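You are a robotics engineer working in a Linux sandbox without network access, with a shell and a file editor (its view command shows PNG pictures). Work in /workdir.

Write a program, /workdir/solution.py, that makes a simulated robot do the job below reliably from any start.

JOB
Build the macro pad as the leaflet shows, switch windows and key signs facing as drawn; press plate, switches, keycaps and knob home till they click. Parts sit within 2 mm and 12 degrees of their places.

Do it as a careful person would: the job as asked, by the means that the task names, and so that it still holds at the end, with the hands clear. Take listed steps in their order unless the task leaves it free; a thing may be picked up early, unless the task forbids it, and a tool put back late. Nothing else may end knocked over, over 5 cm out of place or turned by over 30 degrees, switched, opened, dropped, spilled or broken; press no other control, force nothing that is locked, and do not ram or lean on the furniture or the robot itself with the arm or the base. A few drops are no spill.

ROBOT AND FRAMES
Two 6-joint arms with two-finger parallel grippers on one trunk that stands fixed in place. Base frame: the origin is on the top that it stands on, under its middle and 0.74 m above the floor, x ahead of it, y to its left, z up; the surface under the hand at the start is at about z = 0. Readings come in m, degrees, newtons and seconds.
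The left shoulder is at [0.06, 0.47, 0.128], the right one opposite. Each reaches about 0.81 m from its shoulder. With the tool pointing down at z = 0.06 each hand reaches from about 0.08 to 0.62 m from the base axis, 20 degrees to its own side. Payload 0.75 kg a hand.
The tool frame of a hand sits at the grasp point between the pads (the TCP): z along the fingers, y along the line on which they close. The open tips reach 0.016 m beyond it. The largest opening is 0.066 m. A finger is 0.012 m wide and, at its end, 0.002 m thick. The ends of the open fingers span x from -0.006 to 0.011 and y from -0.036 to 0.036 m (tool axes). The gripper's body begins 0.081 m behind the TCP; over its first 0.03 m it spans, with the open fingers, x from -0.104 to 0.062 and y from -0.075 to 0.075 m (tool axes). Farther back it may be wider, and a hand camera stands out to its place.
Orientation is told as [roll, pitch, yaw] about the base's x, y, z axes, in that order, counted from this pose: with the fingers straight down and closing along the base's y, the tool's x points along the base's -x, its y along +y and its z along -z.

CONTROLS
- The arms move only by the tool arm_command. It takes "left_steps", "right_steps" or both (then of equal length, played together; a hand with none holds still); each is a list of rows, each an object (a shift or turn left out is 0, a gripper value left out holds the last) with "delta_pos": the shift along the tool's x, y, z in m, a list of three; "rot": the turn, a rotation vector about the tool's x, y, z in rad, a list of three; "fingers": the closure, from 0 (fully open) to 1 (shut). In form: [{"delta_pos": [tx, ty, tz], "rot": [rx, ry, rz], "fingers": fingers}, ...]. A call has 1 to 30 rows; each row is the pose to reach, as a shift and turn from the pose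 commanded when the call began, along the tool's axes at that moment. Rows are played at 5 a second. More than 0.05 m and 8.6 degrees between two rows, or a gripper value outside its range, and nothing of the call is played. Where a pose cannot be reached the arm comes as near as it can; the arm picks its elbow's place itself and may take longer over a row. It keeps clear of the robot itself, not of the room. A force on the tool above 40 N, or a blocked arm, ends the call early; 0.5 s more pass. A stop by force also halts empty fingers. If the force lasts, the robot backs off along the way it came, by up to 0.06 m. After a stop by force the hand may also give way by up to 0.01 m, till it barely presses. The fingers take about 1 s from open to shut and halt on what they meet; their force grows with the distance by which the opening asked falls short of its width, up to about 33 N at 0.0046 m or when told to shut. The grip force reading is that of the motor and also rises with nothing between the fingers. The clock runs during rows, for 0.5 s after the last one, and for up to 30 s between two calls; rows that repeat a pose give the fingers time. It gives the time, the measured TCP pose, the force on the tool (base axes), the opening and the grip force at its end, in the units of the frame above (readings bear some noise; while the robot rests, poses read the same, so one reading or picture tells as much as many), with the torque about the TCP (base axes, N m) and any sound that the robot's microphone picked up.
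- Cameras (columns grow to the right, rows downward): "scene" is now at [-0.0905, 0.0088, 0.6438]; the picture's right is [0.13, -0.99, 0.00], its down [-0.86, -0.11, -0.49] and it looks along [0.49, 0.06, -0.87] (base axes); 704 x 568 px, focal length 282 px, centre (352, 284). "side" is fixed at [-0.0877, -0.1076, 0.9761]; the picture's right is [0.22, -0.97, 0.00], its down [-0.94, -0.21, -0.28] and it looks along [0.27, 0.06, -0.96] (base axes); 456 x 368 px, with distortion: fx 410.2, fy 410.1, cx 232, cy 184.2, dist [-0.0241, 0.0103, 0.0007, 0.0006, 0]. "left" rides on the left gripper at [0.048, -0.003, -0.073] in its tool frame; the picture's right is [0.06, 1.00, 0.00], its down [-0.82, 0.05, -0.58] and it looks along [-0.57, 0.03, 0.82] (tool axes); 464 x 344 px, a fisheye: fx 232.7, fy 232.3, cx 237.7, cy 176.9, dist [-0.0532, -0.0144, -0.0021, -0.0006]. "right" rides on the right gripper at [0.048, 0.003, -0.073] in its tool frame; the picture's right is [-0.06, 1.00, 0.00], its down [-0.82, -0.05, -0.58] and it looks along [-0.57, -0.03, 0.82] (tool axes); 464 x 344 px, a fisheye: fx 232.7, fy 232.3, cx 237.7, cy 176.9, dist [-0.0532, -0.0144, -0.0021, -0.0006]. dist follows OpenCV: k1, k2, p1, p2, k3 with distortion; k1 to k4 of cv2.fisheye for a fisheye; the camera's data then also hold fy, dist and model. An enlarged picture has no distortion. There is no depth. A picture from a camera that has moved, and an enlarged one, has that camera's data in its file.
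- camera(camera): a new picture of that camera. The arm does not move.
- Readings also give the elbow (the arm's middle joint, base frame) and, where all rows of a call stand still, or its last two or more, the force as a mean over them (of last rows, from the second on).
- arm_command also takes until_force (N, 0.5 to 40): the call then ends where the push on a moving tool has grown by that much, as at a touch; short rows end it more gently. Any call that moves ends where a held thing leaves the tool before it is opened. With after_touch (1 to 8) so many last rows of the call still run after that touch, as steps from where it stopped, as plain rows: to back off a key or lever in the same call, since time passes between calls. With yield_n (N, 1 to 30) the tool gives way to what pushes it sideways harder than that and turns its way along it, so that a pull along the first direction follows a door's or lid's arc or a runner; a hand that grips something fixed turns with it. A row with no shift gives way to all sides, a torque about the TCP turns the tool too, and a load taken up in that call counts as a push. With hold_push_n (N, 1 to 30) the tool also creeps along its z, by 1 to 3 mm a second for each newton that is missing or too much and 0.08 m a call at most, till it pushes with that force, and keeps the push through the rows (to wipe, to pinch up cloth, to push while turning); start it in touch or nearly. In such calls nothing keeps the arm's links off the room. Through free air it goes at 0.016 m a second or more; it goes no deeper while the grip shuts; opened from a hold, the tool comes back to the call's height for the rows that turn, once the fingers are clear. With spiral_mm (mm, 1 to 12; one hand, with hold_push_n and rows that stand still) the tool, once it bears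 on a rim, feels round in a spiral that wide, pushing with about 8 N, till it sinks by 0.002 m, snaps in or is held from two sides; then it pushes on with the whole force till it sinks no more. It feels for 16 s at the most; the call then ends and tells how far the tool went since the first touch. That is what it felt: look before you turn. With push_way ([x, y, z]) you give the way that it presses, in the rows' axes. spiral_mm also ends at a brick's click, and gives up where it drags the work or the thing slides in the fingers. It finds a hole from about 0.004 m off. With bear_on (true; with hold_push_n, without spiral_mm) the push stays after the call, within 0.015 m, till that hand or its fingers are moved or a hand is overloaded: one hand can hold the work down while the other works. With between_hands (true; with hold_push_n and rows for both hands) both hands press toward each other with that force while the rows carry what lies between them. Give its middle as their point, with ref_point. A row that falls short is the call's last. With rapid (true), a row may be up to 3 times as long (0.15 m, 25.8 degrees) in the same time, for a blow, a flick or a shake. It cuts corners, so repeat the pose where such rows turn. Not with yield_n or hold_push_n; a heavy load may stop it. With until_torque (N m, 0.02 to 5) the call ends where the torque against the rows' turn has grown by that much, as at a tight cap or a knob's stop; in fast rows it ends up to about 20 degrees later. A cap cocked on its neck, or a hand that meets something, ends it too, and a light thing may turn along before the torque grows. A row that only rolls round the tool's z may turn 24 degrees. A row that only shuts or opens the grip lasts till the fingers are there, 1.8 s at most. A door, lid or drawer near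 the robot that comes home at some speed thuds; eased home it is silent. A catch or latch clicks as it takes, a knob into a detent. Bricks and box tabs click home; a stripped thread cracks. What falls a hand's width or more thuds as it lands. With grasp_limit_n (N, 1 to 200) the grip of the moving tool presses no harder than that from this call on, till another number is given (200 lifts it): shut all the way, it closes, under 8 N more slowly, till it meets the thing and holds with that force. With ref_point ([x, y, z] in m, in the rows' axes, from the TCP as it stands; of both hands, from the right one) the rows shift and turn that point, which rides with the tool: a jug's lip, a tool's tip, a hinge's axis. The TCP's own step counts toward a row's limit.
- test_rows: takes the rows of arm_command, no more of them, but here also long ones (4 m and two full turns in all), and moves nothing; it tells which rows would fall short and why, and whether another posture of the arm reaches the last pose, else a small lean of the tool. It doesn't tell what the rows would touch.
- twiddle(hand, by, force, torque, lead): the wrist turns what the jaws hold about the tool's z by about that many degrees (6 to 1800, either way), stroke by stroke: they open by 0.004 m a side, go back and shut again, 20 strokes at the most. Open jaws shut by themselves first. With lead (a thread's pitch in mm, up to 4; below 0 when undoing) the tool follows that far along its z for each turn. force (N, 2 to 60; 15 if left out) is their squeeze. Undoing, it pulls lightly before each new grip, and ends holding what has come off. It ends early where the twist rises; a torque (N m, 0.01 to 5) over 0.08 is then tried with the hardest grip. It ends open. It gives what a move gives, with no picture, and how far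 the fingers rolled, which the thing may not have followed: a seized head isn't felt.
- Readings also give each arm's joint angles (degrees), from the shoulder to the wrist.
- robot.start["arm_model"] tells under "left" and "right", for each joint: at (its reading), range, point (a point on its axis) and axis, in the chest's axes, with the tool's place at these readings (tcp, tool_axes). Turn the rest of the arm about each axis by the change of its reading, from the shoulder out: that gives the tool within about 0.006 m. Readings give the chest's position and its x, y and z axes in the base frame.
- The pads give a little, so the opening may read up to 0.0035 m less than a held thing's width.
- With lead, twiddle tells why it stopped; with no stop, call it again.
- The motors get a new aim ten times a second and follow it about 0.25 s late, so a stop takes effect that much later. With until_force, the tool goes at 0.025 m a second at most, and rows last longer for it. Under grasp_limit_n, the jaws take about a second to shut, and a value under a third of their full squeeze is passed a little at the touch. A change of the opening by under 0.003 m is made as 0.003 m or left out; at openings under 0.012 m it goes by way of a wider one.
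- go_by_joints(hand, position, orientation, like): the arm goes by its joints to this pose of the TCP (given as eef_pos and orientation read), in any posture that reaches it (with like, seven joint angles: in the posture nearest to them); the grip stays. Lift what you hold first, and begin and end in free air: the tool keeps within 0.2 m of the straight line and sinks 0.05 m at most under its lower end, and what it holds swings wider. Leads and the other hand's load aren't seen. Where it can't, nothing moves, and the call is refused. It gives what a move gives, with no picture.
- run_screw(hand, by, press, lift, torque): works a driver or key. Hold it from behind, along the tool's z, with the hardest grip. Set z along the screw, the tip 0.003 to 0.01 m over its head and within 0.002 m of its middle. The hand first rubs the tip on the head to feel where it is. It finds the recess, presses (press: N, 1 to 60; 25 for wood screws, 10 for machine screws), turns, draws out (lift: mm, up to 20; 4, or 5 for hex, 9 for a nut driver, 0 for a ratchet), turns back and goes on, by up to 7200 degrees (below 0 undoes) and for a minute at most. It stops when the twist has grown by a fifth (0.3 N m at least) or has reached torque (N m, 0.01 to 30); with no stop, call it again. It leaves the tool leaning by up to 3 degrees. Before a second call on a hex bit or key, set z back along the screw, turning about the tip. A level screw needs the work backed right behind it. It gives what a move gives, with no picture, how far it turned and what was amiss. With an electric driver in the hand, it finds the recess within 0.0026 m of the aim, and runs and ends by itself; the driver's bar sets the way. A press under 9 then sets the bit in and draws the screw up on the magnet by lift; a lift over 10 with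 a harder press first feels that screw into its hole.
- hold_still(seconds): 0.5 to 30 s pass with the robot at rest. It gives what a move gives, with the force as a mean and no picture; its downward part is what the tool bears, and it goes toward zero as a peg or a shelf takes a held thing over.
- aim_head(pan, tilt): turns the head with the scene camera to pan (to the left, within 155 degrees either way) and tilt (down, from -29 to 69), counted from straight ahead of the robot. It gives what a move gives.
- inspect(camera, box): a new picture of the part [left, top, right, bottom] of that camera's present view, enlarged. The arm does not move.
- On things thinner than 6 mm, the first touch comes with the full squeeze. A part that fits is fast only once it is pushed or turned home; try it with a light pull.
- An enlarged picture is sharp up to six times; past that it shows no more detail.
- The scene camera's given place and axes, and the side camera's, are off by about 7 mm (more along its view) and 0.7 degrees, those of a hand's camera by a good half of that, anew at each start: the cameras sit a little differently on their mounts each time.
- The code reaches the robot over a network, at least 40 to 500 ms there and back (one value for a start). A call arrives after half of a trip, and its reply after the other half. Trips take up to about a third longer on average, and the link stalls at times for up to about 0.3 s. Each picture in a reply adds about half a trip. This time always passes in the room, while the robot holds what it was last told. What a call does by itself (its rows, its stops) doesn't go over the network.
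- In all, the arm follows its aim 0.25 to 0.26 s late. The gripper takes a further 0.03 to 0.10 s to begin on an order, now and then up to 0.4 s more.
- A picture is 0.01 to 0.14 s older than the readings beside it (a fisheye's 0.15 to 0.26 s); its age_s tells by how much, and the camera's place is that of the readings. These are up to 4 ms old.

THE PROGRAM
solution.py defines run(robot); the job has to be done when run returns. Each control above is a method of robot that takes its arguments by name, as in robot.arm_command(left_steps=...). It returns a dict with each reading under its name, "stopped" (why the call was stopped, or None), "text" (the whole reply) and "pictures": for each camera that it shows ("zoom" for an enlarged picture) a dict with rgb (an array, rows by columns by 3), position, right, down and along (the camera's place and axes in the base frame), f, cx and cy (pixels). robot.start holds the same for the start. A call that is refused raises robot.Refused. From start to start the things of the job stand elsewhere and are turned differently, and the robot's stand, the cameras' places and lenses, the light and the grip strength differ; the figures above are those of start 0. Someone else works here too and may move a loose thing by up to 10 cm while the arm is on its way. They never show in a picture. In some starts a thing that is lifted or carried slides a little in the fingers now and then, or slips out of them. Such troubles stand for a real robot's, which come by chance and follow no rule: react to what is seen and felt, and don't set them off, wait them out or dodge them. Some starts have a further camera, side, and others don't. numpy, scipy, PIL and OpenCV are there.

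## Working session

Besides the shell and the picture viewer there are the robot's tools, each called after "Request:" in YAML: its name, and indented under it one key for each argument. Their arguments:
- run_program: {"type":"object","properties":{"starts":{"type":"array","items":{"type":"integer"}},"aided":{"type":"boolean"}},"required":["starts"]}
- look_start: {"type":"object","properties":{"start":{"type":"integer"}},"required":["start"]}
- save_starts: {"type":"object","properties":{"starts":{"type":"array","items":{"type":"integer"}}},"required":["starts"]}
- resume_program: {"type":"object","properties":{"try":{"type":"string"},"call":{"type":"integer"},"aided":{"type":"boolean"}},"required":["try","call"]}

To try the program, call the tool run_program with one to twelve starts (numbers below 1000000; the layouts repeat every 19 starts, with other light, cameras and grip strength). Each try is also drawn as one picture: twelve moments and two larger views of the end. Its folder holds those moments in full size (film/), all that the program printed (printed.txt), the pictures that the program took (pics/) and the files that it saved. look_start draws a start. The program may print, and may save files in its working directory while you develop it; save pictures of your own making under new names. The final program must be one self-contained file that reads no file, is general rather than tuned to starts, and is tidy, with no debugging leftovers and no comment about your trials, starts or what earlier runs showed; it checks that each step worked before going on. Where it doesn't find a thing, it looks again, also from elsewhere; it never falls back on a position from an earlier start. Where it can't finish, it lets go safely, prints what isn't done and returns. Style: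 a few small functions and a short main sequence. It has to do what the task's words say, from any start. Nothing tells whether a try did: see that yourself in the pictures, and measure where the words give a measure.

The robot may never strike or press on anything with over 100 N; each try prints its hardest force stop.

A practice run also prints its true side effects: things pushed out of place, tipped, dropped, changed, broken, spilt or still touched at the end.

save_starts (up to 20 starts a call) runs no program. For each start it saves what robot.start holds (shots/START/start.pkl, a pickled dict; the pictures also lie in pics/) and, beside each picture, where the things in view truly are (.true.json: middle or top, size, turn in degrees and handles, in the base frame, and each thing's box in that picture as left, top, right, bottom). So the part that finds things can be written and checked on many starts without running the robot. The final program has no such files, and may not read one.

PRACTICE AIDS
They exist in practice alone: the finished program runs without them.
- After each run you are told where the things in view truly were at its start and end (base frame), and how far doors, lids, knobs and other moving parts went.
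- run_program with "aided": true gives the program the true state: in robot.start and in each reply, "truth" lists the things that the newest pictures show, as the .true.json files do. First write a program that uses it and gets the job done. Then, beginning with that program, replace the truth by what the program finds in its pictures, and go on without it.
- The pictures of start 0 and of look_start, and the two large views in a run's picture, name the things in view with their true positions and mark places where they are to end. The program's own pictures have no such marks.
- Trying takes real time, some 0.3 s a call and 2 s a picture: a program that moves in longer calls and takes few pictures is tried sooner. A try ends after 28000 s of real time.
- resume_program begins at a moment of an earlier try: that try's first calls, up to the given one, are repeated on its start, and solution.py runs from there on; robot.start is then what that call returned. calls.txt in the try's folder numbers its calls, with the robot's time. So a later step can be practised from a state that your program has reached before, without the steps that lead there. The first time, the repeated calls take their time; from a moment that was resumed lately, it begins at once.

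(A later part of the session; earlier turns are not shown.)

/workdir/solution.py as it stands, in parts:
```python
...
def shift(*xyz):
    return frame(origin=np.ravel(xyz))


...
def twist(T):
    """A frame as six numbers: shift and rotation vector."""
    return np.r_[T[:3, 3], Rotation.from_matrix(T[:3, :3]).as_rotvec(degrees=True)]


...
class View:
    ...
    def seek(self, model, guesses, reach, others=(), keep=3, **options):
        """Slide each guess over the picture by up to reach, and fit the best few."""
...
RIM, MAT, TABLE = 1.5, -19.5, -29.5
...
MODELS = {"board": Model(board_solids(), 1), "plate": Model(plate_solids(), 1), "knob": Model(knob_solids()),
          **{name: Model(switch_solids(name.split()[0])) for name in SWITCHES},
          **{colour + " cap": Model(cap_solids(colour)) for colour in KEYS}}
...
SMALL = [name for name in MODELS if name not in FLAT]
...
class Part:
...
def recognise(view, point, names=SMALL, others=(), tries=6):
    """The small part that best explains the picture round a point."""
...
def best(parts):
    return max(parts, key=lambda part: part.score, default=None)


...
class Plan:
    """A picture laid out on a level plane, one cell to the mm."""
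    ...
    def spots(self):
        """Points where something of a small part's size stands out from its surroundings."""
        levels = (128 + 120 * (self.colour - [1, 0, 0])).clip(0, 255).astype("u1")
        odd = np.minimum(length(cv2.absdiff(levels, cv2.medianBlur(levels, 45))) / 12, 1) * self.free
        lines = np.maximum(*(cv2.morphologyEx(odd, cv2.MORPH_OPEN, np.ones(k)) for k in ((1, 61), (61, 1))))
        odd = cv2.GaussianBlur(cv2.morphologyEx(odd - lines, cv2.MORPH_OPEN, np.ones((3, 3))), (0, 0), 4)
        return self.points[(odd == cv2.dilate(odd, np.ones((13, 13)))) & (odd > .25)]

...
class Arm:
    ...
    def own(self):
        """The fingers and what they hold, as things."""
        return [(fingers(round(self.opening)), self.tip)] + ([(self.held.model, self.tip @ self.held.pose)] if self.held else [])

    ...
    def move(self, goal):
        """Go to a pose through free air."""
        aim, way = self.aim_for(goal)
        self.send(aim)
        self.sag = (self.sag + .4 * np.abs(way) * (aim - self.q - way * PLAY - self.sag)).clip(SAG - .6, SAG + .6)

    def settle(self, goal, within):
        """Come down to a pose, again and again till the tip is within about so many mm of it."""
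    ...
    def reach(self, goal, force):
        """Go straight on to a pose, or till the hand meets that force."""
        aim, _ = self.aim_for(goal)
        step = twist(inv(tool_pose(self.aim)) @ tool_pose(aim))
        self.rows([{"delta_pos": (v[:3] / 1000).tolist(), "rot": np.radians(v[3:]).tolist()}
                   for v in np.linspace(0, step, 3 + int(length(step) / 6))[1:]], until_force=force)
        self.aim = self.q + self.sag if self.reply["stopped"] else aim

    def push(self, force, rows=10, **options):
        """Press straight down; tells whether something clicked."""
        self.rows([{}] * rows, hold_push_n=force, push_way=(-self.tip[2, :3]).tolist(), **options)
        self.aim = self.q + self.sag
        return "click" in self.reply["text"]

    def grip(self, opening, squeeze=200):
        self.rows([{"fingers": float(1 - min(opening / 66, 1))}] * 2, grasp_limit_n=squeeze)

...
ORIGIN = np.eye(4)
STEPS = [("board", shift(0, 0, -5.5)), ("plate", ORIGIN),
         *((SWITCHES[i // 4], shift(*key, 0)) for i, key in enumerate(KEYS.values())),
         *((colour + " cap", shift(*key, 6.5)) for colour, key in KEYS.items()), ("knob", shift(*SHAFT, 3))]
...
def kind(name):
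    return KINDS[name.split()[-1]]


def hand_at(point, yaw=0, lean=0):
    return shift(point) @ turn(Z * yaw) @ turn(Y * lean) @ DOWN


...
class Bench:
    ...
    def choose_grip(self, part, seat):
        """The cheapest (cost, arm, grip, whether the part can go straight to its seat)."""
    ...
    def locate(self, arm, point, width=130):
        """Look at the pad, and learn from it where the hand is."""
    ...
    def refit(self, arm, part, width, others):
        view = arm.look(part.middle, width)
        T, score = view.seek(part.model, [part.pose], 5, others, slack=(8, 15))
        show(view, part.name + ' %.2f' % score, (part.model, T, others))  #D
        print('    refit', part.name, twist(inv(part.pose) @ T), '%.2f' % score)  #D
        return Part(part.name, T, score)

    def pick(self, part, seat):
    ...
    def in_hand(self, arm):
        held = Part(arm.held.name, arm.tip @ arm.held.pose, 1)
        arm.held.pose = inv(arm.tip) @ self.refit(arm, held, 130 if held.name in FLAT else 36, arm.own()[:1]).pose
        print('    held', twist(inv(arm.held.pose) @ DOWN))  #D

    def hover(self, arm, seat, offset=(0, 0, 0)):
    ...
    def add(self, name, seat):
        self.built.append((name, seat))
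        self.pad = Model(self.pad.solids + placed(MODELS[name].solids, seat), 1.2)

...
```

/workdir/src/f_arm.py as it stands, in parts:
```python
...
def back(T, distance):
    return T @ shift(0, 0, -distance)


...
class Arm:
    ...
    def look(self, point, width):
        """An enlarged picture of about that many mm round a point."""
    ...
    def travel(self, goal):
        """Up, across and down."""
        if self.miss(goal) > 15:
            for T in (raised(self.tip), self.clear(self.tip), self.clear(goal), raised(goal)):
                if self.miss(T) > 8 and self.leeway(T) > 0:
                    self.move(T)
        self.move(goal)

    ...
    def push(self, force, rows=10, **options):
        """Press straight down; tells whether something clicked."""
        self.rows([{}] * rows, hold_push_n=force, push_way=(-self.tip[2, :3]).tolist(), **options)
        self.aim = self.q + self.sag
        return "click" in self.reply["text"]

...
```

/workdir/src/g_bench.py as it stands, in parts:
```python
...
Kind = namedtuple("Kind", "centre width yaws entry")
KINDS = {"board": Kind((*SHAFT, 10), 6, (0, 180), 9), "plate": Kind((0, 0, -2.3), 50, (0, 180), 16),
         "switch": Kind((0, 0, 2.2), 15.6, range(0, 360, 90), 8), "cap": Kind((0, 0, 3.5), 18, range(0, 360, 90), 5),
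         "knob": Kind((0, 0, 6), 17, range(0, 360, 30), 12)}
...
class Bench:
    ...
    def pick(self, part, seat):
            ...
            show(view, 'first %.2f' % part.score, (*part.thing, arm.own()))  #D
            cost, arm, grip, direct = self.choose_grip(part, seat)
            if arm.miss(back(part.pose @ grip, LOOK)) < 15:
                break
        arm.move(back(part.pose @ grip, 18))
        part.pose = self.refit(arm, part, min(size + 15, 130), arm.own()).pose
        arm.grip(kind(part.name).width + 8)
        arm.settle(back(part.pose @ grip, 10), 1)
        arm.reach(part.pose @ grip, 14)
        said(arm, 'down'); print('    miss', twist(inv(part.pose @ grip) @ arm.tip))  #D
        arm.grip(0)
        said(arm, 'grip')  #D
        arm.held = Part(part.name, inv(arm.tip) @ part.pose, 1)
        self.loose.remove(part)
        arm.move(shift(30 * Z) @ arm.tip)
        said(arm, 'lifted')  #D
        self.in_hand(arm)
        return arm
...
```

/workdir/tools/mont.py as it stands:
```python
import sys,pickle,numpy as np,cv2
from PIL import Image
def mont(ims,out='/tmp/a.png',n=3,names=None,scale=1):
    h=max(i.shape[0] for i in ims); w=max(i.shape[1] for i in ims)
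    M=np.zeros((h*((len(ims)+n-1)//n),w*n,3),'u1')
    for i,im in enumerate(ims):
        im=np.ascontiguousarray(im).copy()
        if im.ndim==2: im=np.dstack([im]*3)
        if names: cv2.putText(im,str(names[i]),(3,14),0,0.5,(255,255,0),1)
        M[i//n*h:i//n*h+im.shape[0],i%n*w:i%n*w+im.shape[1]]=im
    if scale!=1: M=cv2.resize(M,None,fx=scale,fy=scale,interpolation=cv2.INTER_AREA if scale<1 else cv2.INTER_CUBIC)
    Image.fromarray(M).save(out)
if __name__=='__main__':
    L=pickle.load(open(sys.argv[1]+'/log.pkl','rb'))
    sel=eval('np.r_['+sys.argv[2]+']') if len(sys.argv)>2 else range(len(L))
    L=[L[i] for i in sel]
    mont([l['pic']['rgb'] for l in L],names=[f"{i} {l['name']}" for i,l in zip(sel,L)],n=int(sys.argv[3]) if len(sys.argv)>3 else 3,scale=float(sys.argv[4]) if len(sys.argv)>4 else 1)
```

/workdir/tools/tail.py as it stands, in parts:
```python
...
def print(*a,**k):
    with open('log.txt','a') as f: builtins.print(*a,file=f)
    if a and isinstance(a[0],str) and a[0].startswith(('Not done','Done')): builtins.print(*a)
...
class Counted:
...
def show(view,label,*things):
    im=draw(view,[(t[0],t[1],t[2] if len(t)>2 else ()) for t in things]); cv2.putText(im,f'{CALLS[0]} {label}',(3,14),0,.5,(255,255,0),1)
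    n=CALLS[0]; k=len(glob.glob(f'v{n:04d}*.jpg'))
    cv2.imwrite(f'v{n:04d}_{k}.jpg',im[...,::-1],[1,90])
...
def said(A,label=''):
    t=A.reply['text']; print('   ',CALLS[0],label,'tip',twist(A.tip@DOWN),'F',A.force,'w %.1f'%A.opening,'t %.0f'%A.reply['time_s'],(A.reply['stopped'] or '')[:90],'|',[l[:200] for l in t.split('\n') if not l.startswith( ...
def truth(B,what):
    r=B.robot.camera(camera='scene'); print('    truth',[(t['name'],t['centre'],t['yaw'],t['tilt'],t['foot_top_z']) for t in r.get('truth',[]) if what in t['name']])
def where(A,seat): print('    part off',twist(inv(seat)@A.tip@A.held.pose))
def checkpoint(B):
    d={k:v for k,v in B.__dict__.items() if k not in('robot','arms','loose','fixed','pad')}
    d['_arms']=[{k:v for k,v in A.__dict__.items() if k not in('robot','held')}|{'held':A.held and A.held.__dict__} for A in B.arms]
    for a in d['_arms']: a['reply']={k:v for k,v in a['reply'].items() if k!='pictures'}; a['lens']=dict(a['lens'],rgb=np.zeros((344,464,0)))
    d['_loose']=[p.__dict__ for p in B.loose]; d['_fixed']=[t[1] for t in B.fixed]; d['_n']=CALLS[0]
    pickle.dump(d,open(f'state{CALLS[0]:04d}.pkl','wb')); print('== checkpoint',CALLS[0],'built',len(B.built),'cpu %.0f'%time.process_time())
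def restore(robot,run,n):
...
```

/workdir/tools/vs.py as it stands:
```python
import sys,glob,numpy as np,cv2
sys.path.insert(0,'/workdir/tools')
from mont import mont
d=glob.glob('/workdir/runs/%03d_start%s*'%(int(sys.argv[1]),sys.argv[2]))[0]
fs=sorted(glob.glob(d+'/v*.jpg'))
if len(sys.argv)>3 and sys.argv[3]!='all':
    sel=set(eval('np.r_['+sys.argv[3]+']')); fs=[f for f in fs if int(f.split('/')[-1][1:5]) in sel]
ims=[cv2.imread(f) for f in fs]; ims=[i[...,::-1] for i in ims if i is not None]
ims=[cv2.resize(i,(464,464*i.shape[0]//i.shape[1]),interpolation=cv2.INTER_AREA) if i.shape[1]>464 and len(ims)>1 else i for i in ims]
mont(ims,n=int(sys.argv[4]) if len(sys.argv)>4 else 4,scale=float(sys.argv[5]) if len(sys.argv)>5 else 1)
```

```bash
cd /workdir; cat runs/020_start1/log.txt | cut -c1-250; python3 tools/vs.py 20 1 50:200 5 0.7
```

```text
    jig [ 6.56 13.18 -0.47 -2.12 -0.41  1.07] 0.81
    jig [ 1.01 -0.02  0.15 -0.47 -0.3  -0.15] 0.79
    jig [-0.1  -0.03  0.2  -0.52  0.14  0.08] 0.80
    jig [ 0.13 -0.16  0.32 -0.32  0.14  0.13] 0.82
    jig [-0.07 -0.53 -0.32  0.06 -0.32 -0.17] 0.78
    jig [ 0.12  1.    0.08 -0.21  0.1   0.03] 0.81
[ -0.13  -0.4    0.19   1.61  -0.38   0.52  -4.26 -18.22  -0.88]
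    jig [17.24 14.37 -1.22 -2.33 -1.45  0.12] 0.82
    jig [ 0.4   1.08 -0.9  -0.18 -0.01 -0.1 ] 0.79
    jig [-1.23 -0.98  0.67 -0.5   0.51  0.24] 0.82
    jig [ 1.17  0.15  0.48 -0.31 -0.46 -0.22] 0.83
    jig [-0.79  0.45  1.11 -0.33  0.4  -0.  ] 0.79
    jig [-0.38 -0.53 -0.09 -0.8   0.37  0.  ] 0.82
[  0.54  -0.1    0.2   -1.14  -2.15   0.37  -9.74 -19.4   -2.46]
== checkpoint 42 built 0 cpu 34
pick board [-201.78 -109.63  -19.89    5.42    5.87  -70.93] 2.246461157326318 left [  9.53  12.     9.     0.   180.     0.  ] True
    refit board [-0.09  0.3  -0.68  1.14  1.26  0.39] 0.84
      settled 1 [ 0.37 -0.45  0.51  0.16  0.16  0.08]
    52 down tip [-187.15 -117.28  -10.99    4.71    5.79  -71.25] F [ 0.  -1.8  2.1] w 13.7 t 98  | []
    miss [-0.05 -0.43  0.33  0.25  0.12  0.23]
    53 grip tip [-187.09 -117.18  -10.98    4.88    5.67  -71.16] F [-1.3 -1.  10.3] w 4.6 t 99  | []
    54 lifted tip [-187.42 -116.6    19.39    4.98    5.64  -71.01] F [-0.1  0.2 -3. ] w 4.6 t 100  | []
    refit board [-0.09 -0.23  0.41 -3.06  0.63 -0.08] 0.74
    held [ 9.47 11.43  8.98  3.   -0.5  -0.05]
== checkpoint 55 built 0 cpu 34
    refit board [-0.08  0.02  0.41 -0.05 -0.72 -0.09] 0.84
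    held [ 9.64 11.41  8.47  3.06  0.22  0.03]
    pad [-0.34  0.2   0.45 -0.01 -0.01  0.1 ] 0.82
      settled 10 [-0.3  -0.32  0.5   0.02 -0.31 -0.23]
    part off [ 0.38 -0.33 10.43 -0.02 -0.33  0.21]
    81  tip [ 9.93 11.12 13.45  3.03 -0.1   0.25] F [ 1.4 -2.3  0.9] w 4.6 t 125  | []
== checkpoint 81 built 0 cpu 34
    part off [ 0.17 -0.19  2.91 -0.04 -0.03 -0.01]
    82 reach tip [ 9.81 11.22  5.87  3.02  0.2   0.02] F [ 0.   0.4 -1. ] w 4.6 t 126 stopped in row 3 (left hand): the force on the tool changed by as much as was asked; the c | []
    refit board [ 0.01 -0.24 -0.16 -0.22 -0.38 -0.19] 0.81
    held [ 9.65 11.66  8.61  3.28  0.6   0.21]
    part off [ 0.18 -0.44  2.75 -0.26 -0.4  -0.2 ]
== checkpoint 83 built 0 cpu 34
    part off [ 1.44  0.21  0.81 -0.06 -0.89 -0.62]
    84 spiral tip [11.08 11.77  4.06  3.22 -0.3  -0.39] F [-0.5  0.9 13.7] w 4.9 t 144  | ['the left tool went since the first touch: [-0.0001, -0.0004, -0.0008]']
    refit board [-0.04 -0.67 -0.24  3.31  1.83  0.43] 0.77
    held [ 9.5  12.75  8.43 -0.04 -1.24 -0.19]
    part off [ 1.4  -0.46  0.57  3.26  0.93 -0.17]
    86 open tip [11.17 11.68  4.56  3.22 -0.3  -0.49] F [-0.5  1.8 -1.6] w 9.1 t 147  | []
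    truth [('green circuit board', [0.29, 0.049, 0.033], -90.0, 0, [0.022, 0.044])]
    refit board [ 1.52 -0.59 -0.69 -0.52  2.78 -0.42] 0.77
    pad [ 0.89 -0.28  0.29 -0.01 -0.   -0.14] 0.77
== checkpoint 91 built 1 cpu 35
pick plate [-194.23   58.26   -7.92    1.58   -0.55   -0.37] 0.501262713429943 left [  0.    0.   -3.3   0.  180.    0. ] True
    refit plate [ 2.3   0.42 -1.55 -8.36 -0.83  0.09] 0.68
      settled 1 [-0.59  0.63 -0.67  0.15 -0.    0.15]
    101 down tip [-194.73   59.86  -12.94    0.6    -0.12   -0.1 ] F [1.1 0.2 1.6] w 58.1 t 162  | []
    miss [-1.    0.99 -0.58 -0.13 -0.23  0.1 ]
    102 grip tip [-194.76   59.83  -13.21    0.8     0.07   -0.1 ] F [-0.2  0.8  7.8] w 49.0 t 163  | []
    103 lifted tip [-194.47   60.07   16.05    0.75    0.04    0.03] F [ 0.4 -0.6 -3.4] w 49.0 t 164  | []
    refit plate [ 0.51  0.94 -0.02 -0.39  0.06  0.03] 0.75
    held [ 0.47  0.04 -2.96  0.71 -0.09 -0.13]
== checkpoint 104 built 1 cpu 36
    refit plate [-0.74  0.18  0.52  0.12  0.06 -0.1 ] 0.62
    held [ 1.21 -0.14 -3.48  0.59 -0.15 -0.03]
    pad [-0.03  0.11  0.49 -0.01 -0.04 -0.11] 0.86
      settled 2 [-0.17  0.14  0.05  0.04 -0.05 -0.21]
    part off [ 0.16  0.14 17.95 -0.05 -0.05  0.2 ]
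    114  tip [ 1.38 -0.   14.48  0.55 -0.19  0.18] F [-1.4  1.1 -1.1] w 49.0 t 174  | []
== checkpoint 114 built 1 cpu 36
    part off [ 0.45  0.55  6.77  0.04 -0.05 -0.14]
    115 reach tip [ 1.66  0.41  3.3   0.63 -0.19 -0.17] F [ 0.7 -1.   1.6] w 49.0 t 176  | []
    refit plate [ 0.27 -0.05 -0.74  0.13 -0.49 -0.24] 0.54
    held [ 0.92 -0.1  -2.74  0.47  0.34  0.21]
    part off [ 0.72  0.51  6.03  0.16 -0.54 -0.38]
    pad [ 0.12 -0.16  0.28  0.01 -0.    0.02] 0.83
      settled 10 [-0.57  0.15 -0.07 -0.16 -0.25  0.09]
    part off [ 0.18  0.06  1.08  0.25 -0.25 -0.11]
    138 reach tip [ 1.12 -0.02 -1.66  0.72  0.09  0.11] F [0.9 0.3 1.1] w 49.0 t 197 stopped in row 2 (left hand): the force on the tool changed by as much as was asked; the c | []
    refit plate [-0.87  0.45  0.19  0.03 -0.9   0.06] 0.52
    held [ 1.74 -0.55 -2.96  0.44  1.24  0.15]
    part off [-0.68  0.51  1.26  0.28 -1.15 -0.05]
== checkpoint 139 built 1 cpu 37
    part off [-0.27  1.04  0.34  0.48 -1.54 -0.17]
    140 spiral tip [ 1.54  0.52 -2.57  0.92 -0.3  -0.01] F [ 2.1 -1.9 11.2] w 49.0 t 215  | ['the left tool went since the first touch: [0.0002, -0.0001, -0.0005]']
    refit plate [-0.59 -0.1   0.31 -0.04 -0.09 -0.02] 0.52
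    held [ 2.33 -0.44 -3.27  0.48  1.34  0.17]
    part off [-0.87  0.94  0.63  0.44 -1.64 -0.19]
    142 open tip [ 1.54  0.49 -2.38  0.82 -0.3  -0.11] F [-0.7  1.1 -0.4] w 54.0 t 218  | []
    truth [('brass switch plate', [0.29, 0.049, 0.029], -90.0, 0, [0.028, 0.03])]
    refit plate [-0.24  0.97 -0.49 -0.08 -2.1  -0.14] 0.60
    pad [-0.07  0.26 -0.26 -0.03  0.06 -0.07] 0.67
== checkpoint 147 built 2 cpu 38
```

View /tmp/a.png

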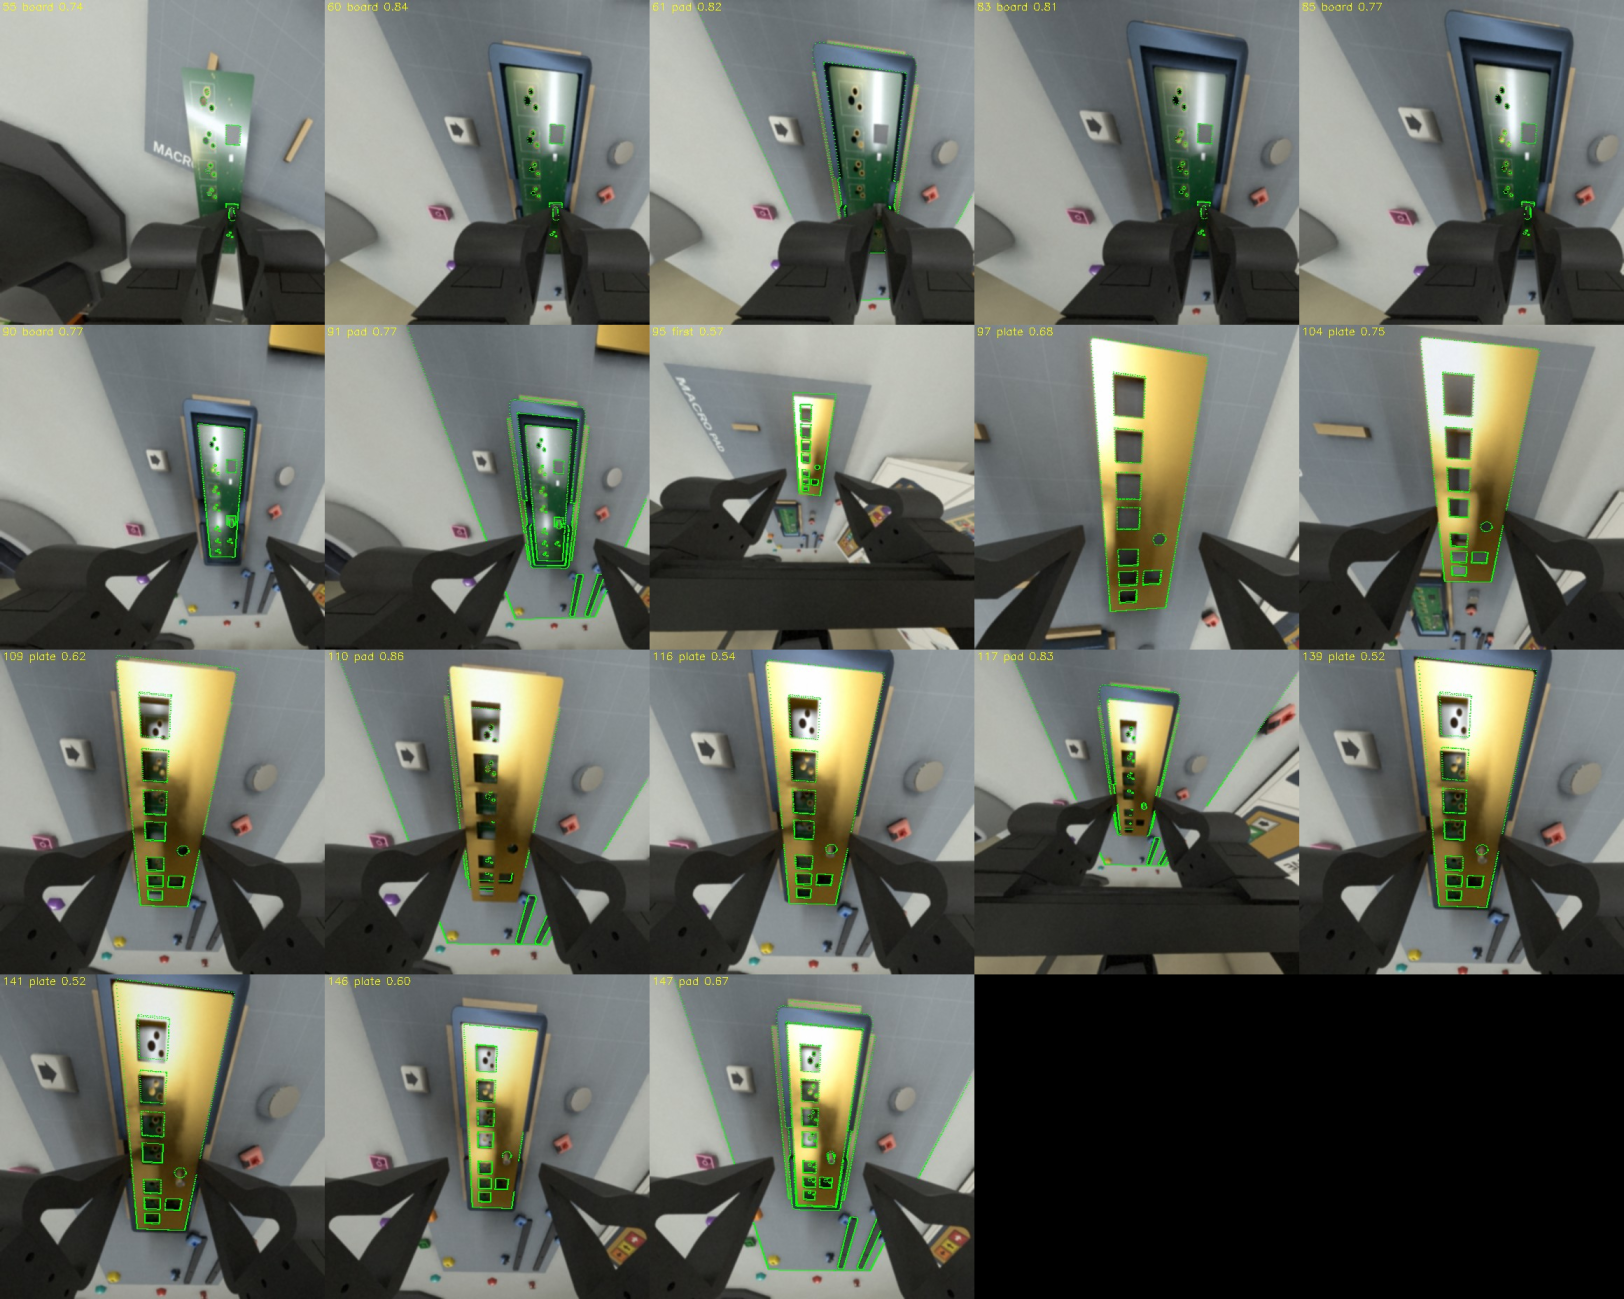

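```bash
cd /workdir; cat > /tmp/e.py <<'EOF'
def run(robot):
    B=restore(Counted(robot),'020',147); A=B.arms[0]
    print([(p.name,p.middle,round(p.score,2)) for p in B.loose])
    A.grip(0,20); A.move(hand_at((-8,10,15))); A.settle(hand_at((-8,10,3)),1)
    for f in (5,10,15,20,25,30):
        c=A.push(f); said(A,'press %d'%f)
    A.move(hand_at((-8,10,45))); A.grip(66); truth(B,'plate'); B.locate(A,0*Z,180); checkpoint(B)
    for name,seat in STEPS[2:4]:
        part=min((p for p in B.loose if p.name==name),key=lambda p:B.choose_grip(p,seat)[0])
        A=B.pick(part,seat); checkpoint(B)
        goal=B.hover(A,seat); where(A,seat); said(A); checkpoint(B)
        A.reach(goal(-1),4); where(A,seat); said(A,'reach')
        B.in_hand(A); where(A,seat)
        for f in (5,10,15,20,25):
            c=A.push(f); where(A,seat); said(A,'press %d'%f)
            if c: break
        B.in_hand(A); where(A,seat)
        A.grip(kind(name).width+4); said(A,'open'); A.held=None; A.move(shift(25*Z)@A.tip); A.grip(66); truth(B,'red pad s')
        B.locate(A,seat[:3,3],110)
        B.refit(A,Part(name,seat,1),40,A.own()+[(B.pad,ORIGIN)])
        B.add(name,seat); checkpoint(B)
EOF
cat src/*.py tools/tail.py /tmp/e.py > solution.py
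```

```text
(no output)
```

Request:
resume_program:
  try: "020_start1"
  call: 147
  aided: true

```text
start 1: the program crashed; ended at 330 s after 83 calls; force stops 0; side effects: mp switch2 is still touched; picture: runs/021_start1/film.png
truly, at the start (base frame, m): green circuit board middle [0.178, 0.251, 0.02], turned -161.0 degrees; brass switch plate middle [0.35, 0.245, 0.018], turned -90.0 degrees; red pad switch middle [0.361, 0.052, 0.019], turned -53.0 degrees; red pad switch middle [0.434, 0.133, 0.009], turned -47.0 degrees; red pad switch middle [0.41, -0.068, 0.019], turned -98.0 degrees; red pad switch middle [0.405, -0.308, 0.008], turned 7.0 degrees; blue pad switch middle [0.41, -0.105, 0.019], turned 162.0 degrees; blue pad switch middle [0.334, -0.063, 0.019], turned 62.0 degrees; blue pad switch middle [0.378, -0.043, 0.019], turned 152.0 degrees; blue pad switch middle [0.321, -0.172, 0.017], turned -10.0 degrees; white pad keycap middle [0.222, 0.097, 0.016], turned -90.0 degrees; green pad keycap middle [0.17, -0.143, 0.006], turned -78.0 degrees; teal pad keycap middle [0.162, -0.286, 0.006], turned -145.0 degrees; purple pad keycap middle [0.122, -0.094, 0.006], turned -178.0 degrees; red pad keycap middle [0.301, -0.298, 0.006], turned -131.0 degrees; yellow pad keycap middle [0.21, -0.19, 0.016], turned -159.0 degrees
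truly, at the end (base frame, m): green circuit board middle [0.291, 0.049, 0.033], turned -90.0 degrees; brass switch plate middle [0.291, 0.049, 0.028], turned -90.0 degrees; red pad switch middle [0.281, 0.111, 0.03], turned -91.0 degrees; red pad switch middle [0.434, 0.133, 0.009], turned -47.0 degrees; red pad switch middle [0.349, -0.066, 0.085], turned -99.0 degrees; red pad switch middle [0.405, -0.308, 0.008], turned 7.0 degrees; blue pad switch middle [0.41, -0.105, 0.019], turned 162.0 degrees; blue pad switch middle [0.334, -0.063, 0.019], turned 62.0 degrees; blue pad switch middle [0.378, -0.043, 0.019], turned 152.0 degrees; blue pad switch middle [0.321, -0.172, 0.017], turned -10.0 degrees; white pad keycap middle [0.222, 0.097, 0.016], turned -90.0 degrees; green pad keycap middle [0.17, -0.143, 0.006], turned -78.0 degrees; teal pad keycap middle [0.162, -0.286, 0.006], turned -145.0 degrees; purple pad keycap middle [0.122, -0.094, 0.006], turned -178.0 degrees; red pad keycap middle [0.301, -0.298, 0.006], turned -131.0 degrees; yellow pad keycap middle [0.21, -0.19, 0.016], turned -159.0 degrees
Traceback (most recent call last):
  File "solution.py", line 946, in run
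    goal=B.hover(A,seat); where(A,seat); said(A); checkpoint(B)
  File "solution.py", line 878, in hover
    arm.travel(goal(entry + 22))
    ~~~~~~~~~~^^^^^^^^^^^^^^^^^^
  File "solution.py", line 662, in travel
    self.move(goal)
    ~~~~~~~~~^^^^^^
  File "solution.py", line 639, in move
    aim, way = self.aim_for(goal)
               ~~~~~~~~~~~~^^^^^^
  File "solution.py", line 629, in aim_for
    raise Trouble("out of reach")
<run_path>.Trouble: out of reach
```

```bash
cd /workdir; cat runs/021*/log.txt | cut -c1-330; python3 tools/vs.py 21 1 all 5 0.7
```

```text
[('yellow cap', array([239.66, -79.55, -13.78]), np.float64(0.85)), ('orange cap', array([111.88, -90.75, -13.87]), np.float64(0.84)), ('red cap', array([347.62,  10.85, -22.71]), np.float64(0.8)), ('red switch', array([358.25, 116.03, -21.98]), np.float64(0.79)), ('teal cap', array([ 335.26, -127.79,  -23.63]), np.float64(0.78)
      settled 4 [-0.52  0.28 -1.34 -0.11  0.04 -0.07]
    158 press 5 tip [-7.8  10.13  0.93 -0.09  0.14 -0.04] F [-0.3 -0.3  2.8] w 0.0 t 236  | []
    159 press 10 tip [-7.66 10.35  0.83  0.01  0.04 -0.04] F [-1.1  1.   9.1] w 0.0 t 239  | []
    160 press 15 tip [-7.61 10.33  0.72  0.01 -0.16  0.05] F [-1.   2.3 14.1] w 0.0 t 242  | []
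    161 press 20 tip [-7.87 10.25 -0.39  0.11 -0.26  0.04] F [-4.5  7.4 21.1] w 0.0 t 244  | ['heard: snap']
    162 press 25 tip [-7.8  10.37 -0.39  0.21 -0.46  0.04] F [-4.6  9.7 26.3] w 0.0 t 247  | []
    163 press 30 tip [-7.74 10.49 -0.4   0.31 -0.66  0.13] F [-5.9 10.6 31.2] w 0.0 t 250  | []
    truth [('brass switch plate', [0.291, 0.049, 0.028], -90.0, 0, [0.027, 0.029])]
    pad [ 0.28  0.13 -0.26 -0.04  0.03 -0.06] 0.69
== checkpoint 167 built 2 cpu 1
pick red switch [ -2.35  72.09 -11.41   0.46   1.23  38.56] 0.3880728689806287 left [  0.    0.    1.2   0.  180.    0. ] True
    found red switch [-1.3  -0.74  2.61 -0.33 -1.23 -1.04] 0.7687853607969531
    refit red switch [ 0.22 -0.16 -0.98 -0.3   0.55 -0.01] 0.89
      settled 2 [ 0.07  0.74  0.27 -0.05 -0.07 -0.17]
    180 down tip [-2.02 70.96 -6.55  0.08  0.2  37.44] F [ 1.  -0.5  1.6] w 23.2 t 270  | []
    miss [-0.57 -0.13 -2.03  0.05 -0.16  0.06]
    181 grip tip [-1.54 71.35 -4.07 -0.01 -0.15 37.44] F [-0.5  0.1  7.3] w 2.7 t 271  | []
    182 lifted tip [-1.23 69.43 23.81 -0.11 -0.07 37.06] F [ 0.4  0.  -2.4] w 2.7 t 272  | []
    refit red switch [ 0.29 -0.22 -0.38  1.94  0.6   2.27] 0.86
    held [ 0.84  0.29  6.1  -2.2  -1.06 -2.33]
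== checkpoint 183 built 2 cpu 4
    refit red switch [ 0.01 -0.03  0.28 -0.2  -1.24 -1.19] 0.76
    held [ 0.95  0.31  5.8  -2.01  0.17 -1.12]
    pad [-0.16  0.12  1.03 -0.01  0.    0.11] 0.66
      settled 3 [ 0.05 -0.3  -0.8   0.09  0.13 -0.09]
    part off [-0.07 -0.28 10.81 -0.09  0.14  0.08]
    196  tip [-61.02  -9.49  16.61  -2.1    0.3   -1.04] F [ 0.2 -1.3  2. ] w 2.7 t 284  | []
== checkpoint 196 built 2 cpu 4
    part off [ 0.14  0.13  1.    0.09 -0.18  0.23]
    197 reach tip [-60.84  -9.09   6.81  -1.92  -0.02  -0.9 ] F [ 0.  -0.1  2.9] w 2.7 t 286  | []
    refit red switch [ 0.09  0.09 -0.53  0.66  0.97  0.65] 0.62
    held [ 0.75  0.28  6.34 -2.66 -0.8  -1.79]
    part off [0.23 0.23 0.47 0.74 0.79 0.89]
    part off [ 0.69  0.26 -0.03  0.84  0.69  0.88]
    199 press 5 tip [-60.4   -9.06   6.31  -1.82  -0.12  -0.9 ] F [-0.5 -0.2  6.8] w 2.7 t 289  | []
    part off [ 0.05 -0.13 -0.82  0.84  0.79  0.78]
    200 press 10 tip [-61.02  -9.45   5.51  -1.82  -0.01  -1.  ] F [-2.1  1.2 10.2] w 2.7 t 291  | ['heard: snap']
    part off [ 0.2  -0.1  -1.03  0.94  0.68  0.88]
    201 press 15 tip [-60.88  -9.44   5.31  -1.73  -0.12  -0.91] F [-1.   2.  16.4] w 2.7 t 294  | []
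    part off [ 0.53 -0.08 -1.25  1.03  0.38  0.87]
    202 press 20 tip [-60.59  -9.43   5.09  -1.63  -0.42  -0.92] F [-3.3  6.4 22.1] w 2.7 t 297  | []
    part off [ 0.78 -0.25 -1.65  1.13  0.28  0.86]
    203 press 25 tip [-60.35  -9.61   4.69  -1.53  -0.52  -0.93] F [-4.2  7.2 26.3] w 2.7 t 300  | []
    refit red switch [-0.56  0.26  0.86  0.65 -1.23 -1.  ] 0.78
    held [ 1.43  0.11  5.45 -3.32  0.4  -0.76]
    part off [ 0.22 -0.02 -0.78  1.79 -0.94 -0.15]
    205 open tip [-60.17 -10.67   5.47  -1.72  -0.53  -0.83] F [0.2 0.2 0.2] w 19.8 t 303  | []
    truth [('red pad switch', [0.281, 0.111, 0.03], -91.0, 0, [0.021, 0.039]), ('red pad switch', [0.434, 0.133, 0.009], -47.0, 0, [0.0, 0.018]), ('red pad switch', [0.41, -0.068, 0.019], -98.0, 0, [0.01, 0.028]), ('red pad switch', [0.405, -0.308, 0.008], 7.0, 105, [-0.002, 0.017])]
    pad [ 0.    0.55  0.06 -0.01 -0.01  0.14] 0.65
    refit red switch [-0.04  0.01 -0.31  0.78  0.08 -0.43] 0.90
== checkpoint 210 built 3 cpu 5
pick red switch [118.07 121.5  -11.4   -0.4   -1.11  -9.39] 7.462038090020282 right [  -0.13    0.      1.     -0.   -174.     -0.  ] True
    found red switch [ 0.48 -1.78  0.4   0.55  1.    1.51] 0.43456892305806505
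    refit red switch [-0.62 -0.15 -0.58 -0.37  0.05 -0.11] 0.83
      settled 2 [ 0.03 -0.15 -0.47  0.08 -0.03 -0.02]
    225 down tip [116.34 119.64  -8.1    0.62   6.47  -7.84] F [0.4 0.7 2.6] w 23.2 t 325  | []
    miss [ 1.38 -0.16 -2.33 -0.3   0.58 -0.16]
    226 grip tip [115.96 119.19  -9.23   0.42   6.39  -7.93] F [-0.6 -1.7  3.7] w 12.9 t 326  | []
    227 lifted tip [117.75 119.8   19.21   0.51   6.08  -8.02] F [ 1.2  0.8 -1.9] w 12.9 t 327  | []
    refit red switch [-0.59 -0.73  0.06  3.48  0.32 -0.76] 0.82
    held [-1.    0.2   2.24 -3.41  6.16  0.61]
== checkpoint 228 built 3 cpu 6
```

```bash
cd /workdir; python3 - <<'EOF'
s=open('src/f_arm.py').read()
s=s.replace('"click" in self.reply["text"]','"heard: snap" in self.reply["text"]')
open('src/f_arm.py','w').write(s)
s=open('src/g_bench.py').read()
s=s.replace("Kind((0, 0, 2.2), 15.6","Kind((0, 0, 1.2), 15.6").replace("Kind((0, 0, 3.5), 18","Kind((0, 0, 2.3), 18")
s=s.replace("        arm.reach(part.pose @ grip, 14)\n","        arm.reach(back(part.pose @ grip, 2.5), 10)\n        arm.move(part.pose @ grip)\n")
open('src/g_bench.py','w').write(s)
EOF
cat > /tmp/e.py <<'EOF'
def run(robot):
    B=restore(Counted(robot),'021',210); A=B.arms[0]
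    for p in B.loose: print(p.name,twist(p.pose),round(p.score,2))
    A.travel(hand_at((-40,75,35),180)); v=A.look(np.array([-40,75,-12]),120)
    k=best(recognise(v,s+5*Z,['knob'],A.own()) for s in Plan(v,(-100,30),(40,120)).spots()); show(v,'knob %.2f'%k.score,k.thing); B.loose.append(k); k.score=1
    for name,seat in (STEPS[10],STEPS[-1]):
        part=best(p for p in B.loose if p.name==name)
        A=B.pick(part,seat); checkpoint(B)
        goal=B.hover(A,seat); where(A,seat); said(A); checkpoint(B)
        A.reach(goal(-4),4); where(A,seat); said(A,'reach')
        B.in_hand(A); where(A,seat)
        for f in (5,8,11,15,20,25):
            c=A.push(f); where(A,seat); said(A,'press %d'%f)
            if c: break
        B.in_hand(A); where(A,seat); T=A.tip@A.held.pose
        A.grip(kind(name).width+4); said(A,'open'); A.held=None; A.move(shift(25*Z)@A.tip); A.grip(66); truth(B,'white')
        B.locate(A,seat[:3,3],110)
        p=B.refit(A,Part(name,T,1),40,A.own()+[(B.pad,ORIGIN)]); print('seated at',twist(p.pose))
        B.add(name,seat); checkpoint(B)
EOF
cat src/*.py tools/tail.py /tmp/e.py > solution.py
```

```text
(no output)
```

Request:
resume_program:
  try: "021_start1"
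  call: 210
  aided: true

```text
start 1: the program crashed; ended at 332 s after 19 calls; force stops 0; side effects: none; picture: runs/022_start1/film.png
truly, at the start (base frame, m): green circuit board middle [0.178, 0.251, 0.02], turned -161.0 degrees; brass switch plate middle [0.35, 0.245, 0.018], turned -90.0 degrees; red pad switch middle [0.361, 0.052, 0.019], turned -53.0 degrees; red pad switch middle [0.434, 0.133, 0.009], turned -47.0 degrees; red pad switch middle [0.41, -0.068, 0.019], turned -98.0 degrees; red pad switch middle [0.405, -0.308, 0.008], turned 7.0 degrees; blue pad switch middle [0.41, -0.105, 0.019], turned 162.0 degrees; blue pad switch middle [0.334, -0.063, 0.019], turned 62.0 degrees; blue pad switch middle [0.378, -0.043, 0.019], turned 152.0 degrees; blue pad switch middle [0.321, -0.172, 0.017], turned -10.0 degrees; white pad keycap middle [0.222, 0.097, 0.016], turned -90.0 degrees; green pad keycap middle [0.17, -0.143, 0.006], turned -78.0 degrees; teal pad keycap middle [0.162, -0.286, 0.006], turned -145.0 degrees; purple pad keycap middle [0.122, -0.094, 0.006], turned -178.0 degrees; red pad keycap middle [0.301, -0.298, 0.006], turned -131.0 degrees; yellow pad keycap middle [0.21, -0.19, 0.016], turned -159.0 degrees
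truly, at the end (base frame, m): green circuit board middle [0.291, 0.049, 0.033], turned -90.0 degrees; brass switch plate middle [0.291, 0.049, 0.028], turned -90.0 degrees; red pad switch middle [0.281, 0.111, 0.03], turned -91.0 degrees; red pad switch middle [0.434, 0.133, 0.009], turned -47.0 degrees; red pad switch middle [0.41, -0.068, 0.019], turned -98.0 degrees; red pad switch middle [0.405, -0.308, 0.008], turned 7.0 degrees; blue pad switch middle [0.41, -0.105, 0.019], turned 162.0 degrees; blue pad switch middle [0.334, -0.063, 0.019], turned 62.0 degrees; blue pad switch middle [0.378, -0.043, 0.019], turned 152.0 degrees; blue pad switch middle [0.321, -0.172, 0.017], turned -10.0 degrees; white pad keycap middle [0.217, 0.153, 0.016], turned -96.0 degrees; green pad keycap middle [0.17, -0.143, 0.006], turned -78.0 degrees; teal pad keycap middle [0.162, -0.286, 0.006], turned -145.0 degrees; purple pad keycap middle [0.122, -0.094, 0.006], turned -178.0 degrees; red pad keycap middle [0.301, -0.298, 0.006], turned -131.0 degrees; yellow pad keycap middle [0.21, -0.19, 0.016], turned -159.0 degrees
Traceback (most recent call last):
  File "solution.py", line 944, in run
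    A=B.pick(part,seat); checkpoint(B)
  File "solution.py", line 855, in pick
    arm.move(back(part.pose @ grip, 18))
    ~~~~~~~~^^^^^^^^^^^^^^^^^^^^^^^^^^^^
  File "solution.py", line 640, in move
    self.send(aim)
    ~~~~~~~~~^^^^^
  File "solution.py", line 621, in send
    self.aim, self.reply = q, self.robot.go_by_joints(
                              ~~~~~~~~~~~~~~~~~~~~~~~^
  File "solution.py", line 902, in g
    def g(**kw): CALLS[0]+=1; return f(**kw)
                                     ~^^^^^^
Refused: it found no way there; nothing moved
```

```bash
cd /workdir; cat runs/022*/log.txt | cut -c1-230; python3 tools/vs.py 22 1 all 5 0.7
```

```text
yellow cap [239.51 -79.54 -19.17  -0.77   1.51 -68.96] 0.85
orange cap [111.97 -90.8  -19.26  -0.59  -0.98   5.87] 0.84
red cap [347.03  10.43 -28.05  -6.52   4.49 -39.72] 0.8
red switch [359.32 116.16 -21.7  -75.75 -85.65  66.15] 0.79
teal cap [ 335.05 -127.77  -29.01   -0.76    2.21  -53.71] 0.78
purple cap [ 143.97 -167.56  -29.19    1.6     0.03  -88.52] 0.77
red switch [-83.72 145.73 -21.3   -1.76   1.06  43.7 ] 0.76
blue switch [ 155.    121.53  -11.41    1.16   -0.13 -109.1 ] 0.67
red switch [118.07 121.5  -11.4   -0.4   -1.11  -9.39] 0.64
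blue switch [  92.76   89.34  -11.36    0.2     1.52 -116.8 ] 0.59
green cap [ 193.21 -120.3   -18.15   19.16 -178.79    6.9 ] 0.49
white cap [-47.36 -68.07 -18.91  -1.44   2.44   1.25] 0.47
pink cap [  34.36 -132.85  -18.57  116.84 -136.64    1.26] 0.43
blue switch [111.96  42.58 -11.59   3.32  29.01 149.51] 0.41
white cap [-237.84 -104.41   -8.17  -62.69   26.62   40.62] 0.38
white cap [ 416.43 -280.67  -16.19   73.67  -91.7     7.38] 0.35
white cap [-266.03 -104.32   -8.38  -25.14  -82.23 -125.29] 0.34
pick white cap [-47.36 -68.07 -18.91  -1.44   2.44   1.25] 17.595336408827357 left [  0.    0.    1.3   0.  180.    0. ] True
    found white cap [-0.1  -0.38  0.19  3.11 -2.81 -0.62] 0.4786871125827122
    found white cap [-0.25  0.11 -0.82 -1.62  1.17 -0.3 ] 0.5182921264178144
    found red switch [  -5.77   -1.12   12.33 -115.51  117.18  -30.71] 0.08514994678417322
```

View /tmp/a.png

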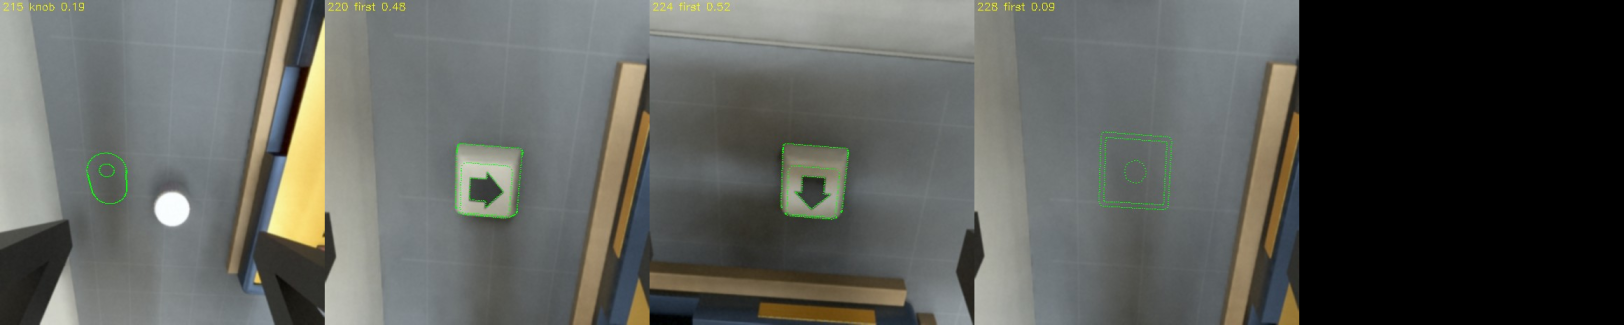

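```bash
cd /workdir; cat > /tmp/e.py <<'EOF'
def run(robot):
    B=restore(Counted(robot),'021',210); A=B.arms[0]
    global recognise
    old=recognise
    def recognise(view,point,names=SMALL,others=()):
        if want!='knob': return old(view,point,[want],others)
        return Part('knob',*view.seek(MODELS['knob'],[shift(point[0],point[1],MAT)],25,others,slack=(8,8,.3,.1,.1,.1)))
    want='knob'
    A.travel(hand_at((-40,75,35),180)); v=A.look(np.array([-40,75,-12]),120)
    k=recognise(v,np.array([-35,70,0]),others=A.own()); show(v,'knob %.2f'%k.score,k.thing); B.loose.append(k); k.score=1
    for name,seat in (STEPS[-1],('orange cap',STEPS[10][1])):
        want=name
        part=best(p for p in B.loose if p.name==name)
        A=B.pick(part,seat); checkpoint(B)
        goal=B.hover(A,seat); where(A,seat); said(A); checkpoint(B)
        A.reach(goal(-4),4); where(A,seat); said(A,'reach')
        B.in_hand(A); where(A,seat)
        for f in (5,8,11,15,20,25):
            c=A.push(f); where(A,seat); said(A,'press %d'%f)
            if c: break
        B.in_hand(A); where(A,seat); T=A.tip@A.held.pose
        A.grip(kind(name).width+4); said(A,'open'); A.held=None; A.move(shift(25*Z)@A.tip); A.grip(66)
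        B.locate(A,seat[:3,3],110)
        p=B.refit(A,Part(name,T,1),40,A.own()+[(B.pad,ORIGIN)]); print('seated at',twist(p.pose))
        B.add(name,seat); checkpoint(B)
EOF
cat src/*.py tools/tail.py /tmp/e.py > solution.py
```

```text
(no output)
```

Request:
resume_program:
  try: "021_start1"
  call: 210
  aided: true

```text
start 1: the program ran to its end; ended at 435 s after 102 calls; force stops 0; side effects: none; picture: runs/023_start1/film.png
truly, at the start (base frame, m): green circuit board middle [0.178, 0.251, 0.02], turned -161.0 degrees; brass switch plate middle [0.35, 0.245, 0.018], turned -90.0 degrees; red pad switch middle [0.361, 0.052, 0.019], turned -53.0 degrees; red pad switch middle [0.434, 0.133, 0.009], turned -47.0 degrees; red pad switch middle [0.41, -0.068, 0.019], turned -98.0 degrees; red pad switch middle [0.405, -0.308, 0.008], turned 7.0 degrees; blue pad switch middle [0.41, -0.105, 0.019], turned 162.0 degrees; blue pad switch middle [0.334, -0.063, 0.019], turned 62.0 degrees; blue pad switch middle [0.378, -0.043, 0.019], turned 152.0 degrees; blue pad switch middle [0.321, -0.172, 0.017], turned -10.0 degrees; white pad keycap middle [0.222, 0.097, 0.016], turned -90.0 degrees; green pad keycap middle [0.17, -0.143, 0.006], turned -78.0 degrees; teal pad keycap middle [0.162, -0.286, 0.006], turned -145.0 degrees; purple pad keycap middle [0.122, -0.094, 0.006], turned -178.0 degrees; red pad keycap middle [0.301, -0.298, 0.006], turned -131.0 degrees; yellow pad keycap middle [0.21, -0.19, 0.016], turned -159.0 degrees
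truly, at the end (base frame, m): green circuit board middle [0.29, 0.05, 0.033], turned -90.0 degrees; brass switch plate middle [0.291, 0.049, 0.028], turned -90.0 degrees; red pad switch middle [0.281, 0.111, 0.03], turned -91.0 degrees; red pad switch middle [0.434, 0.133, 0.009], turned -47.0 degrees; red pad switch middle [0.41, -0.068, 0.019], turned -98.0 degrees; red pad switch middle [0.405, -0.308, 0.008], turned 7.0 degrees; blue pad switch middle [0.41, -0.105, 0.019], turned 162.0 degrees; blue pad switch middle [0.334, -0.063, 0.019], turned 62.0 degrees; blue pad switch middle [0.378, -0.043, 0.019], turned 152.0 degrees; blue pad switch middle [0.321, -0.172, 0.017], turned -10.0 degrees; white pad keycap middle [0.222, 0.097, 0.016], turned -90.0 degrees; green pad keycap middle [0.17, -0.143, 0.006], turned -78.0 degrees; teal pad keycap middle [0.162, -0.286, 0.006], turned -145.0 degrees; purple pad keycap middle [0.122, -0.094, 0.006], turned -178.0 degrees; red pad keycap middle [0.301, -0.298, 0.006], turned -131.0 degrees; yellow pad keycap middle [0.21, -0.19, 0.016], turned -159.0 degrees
```

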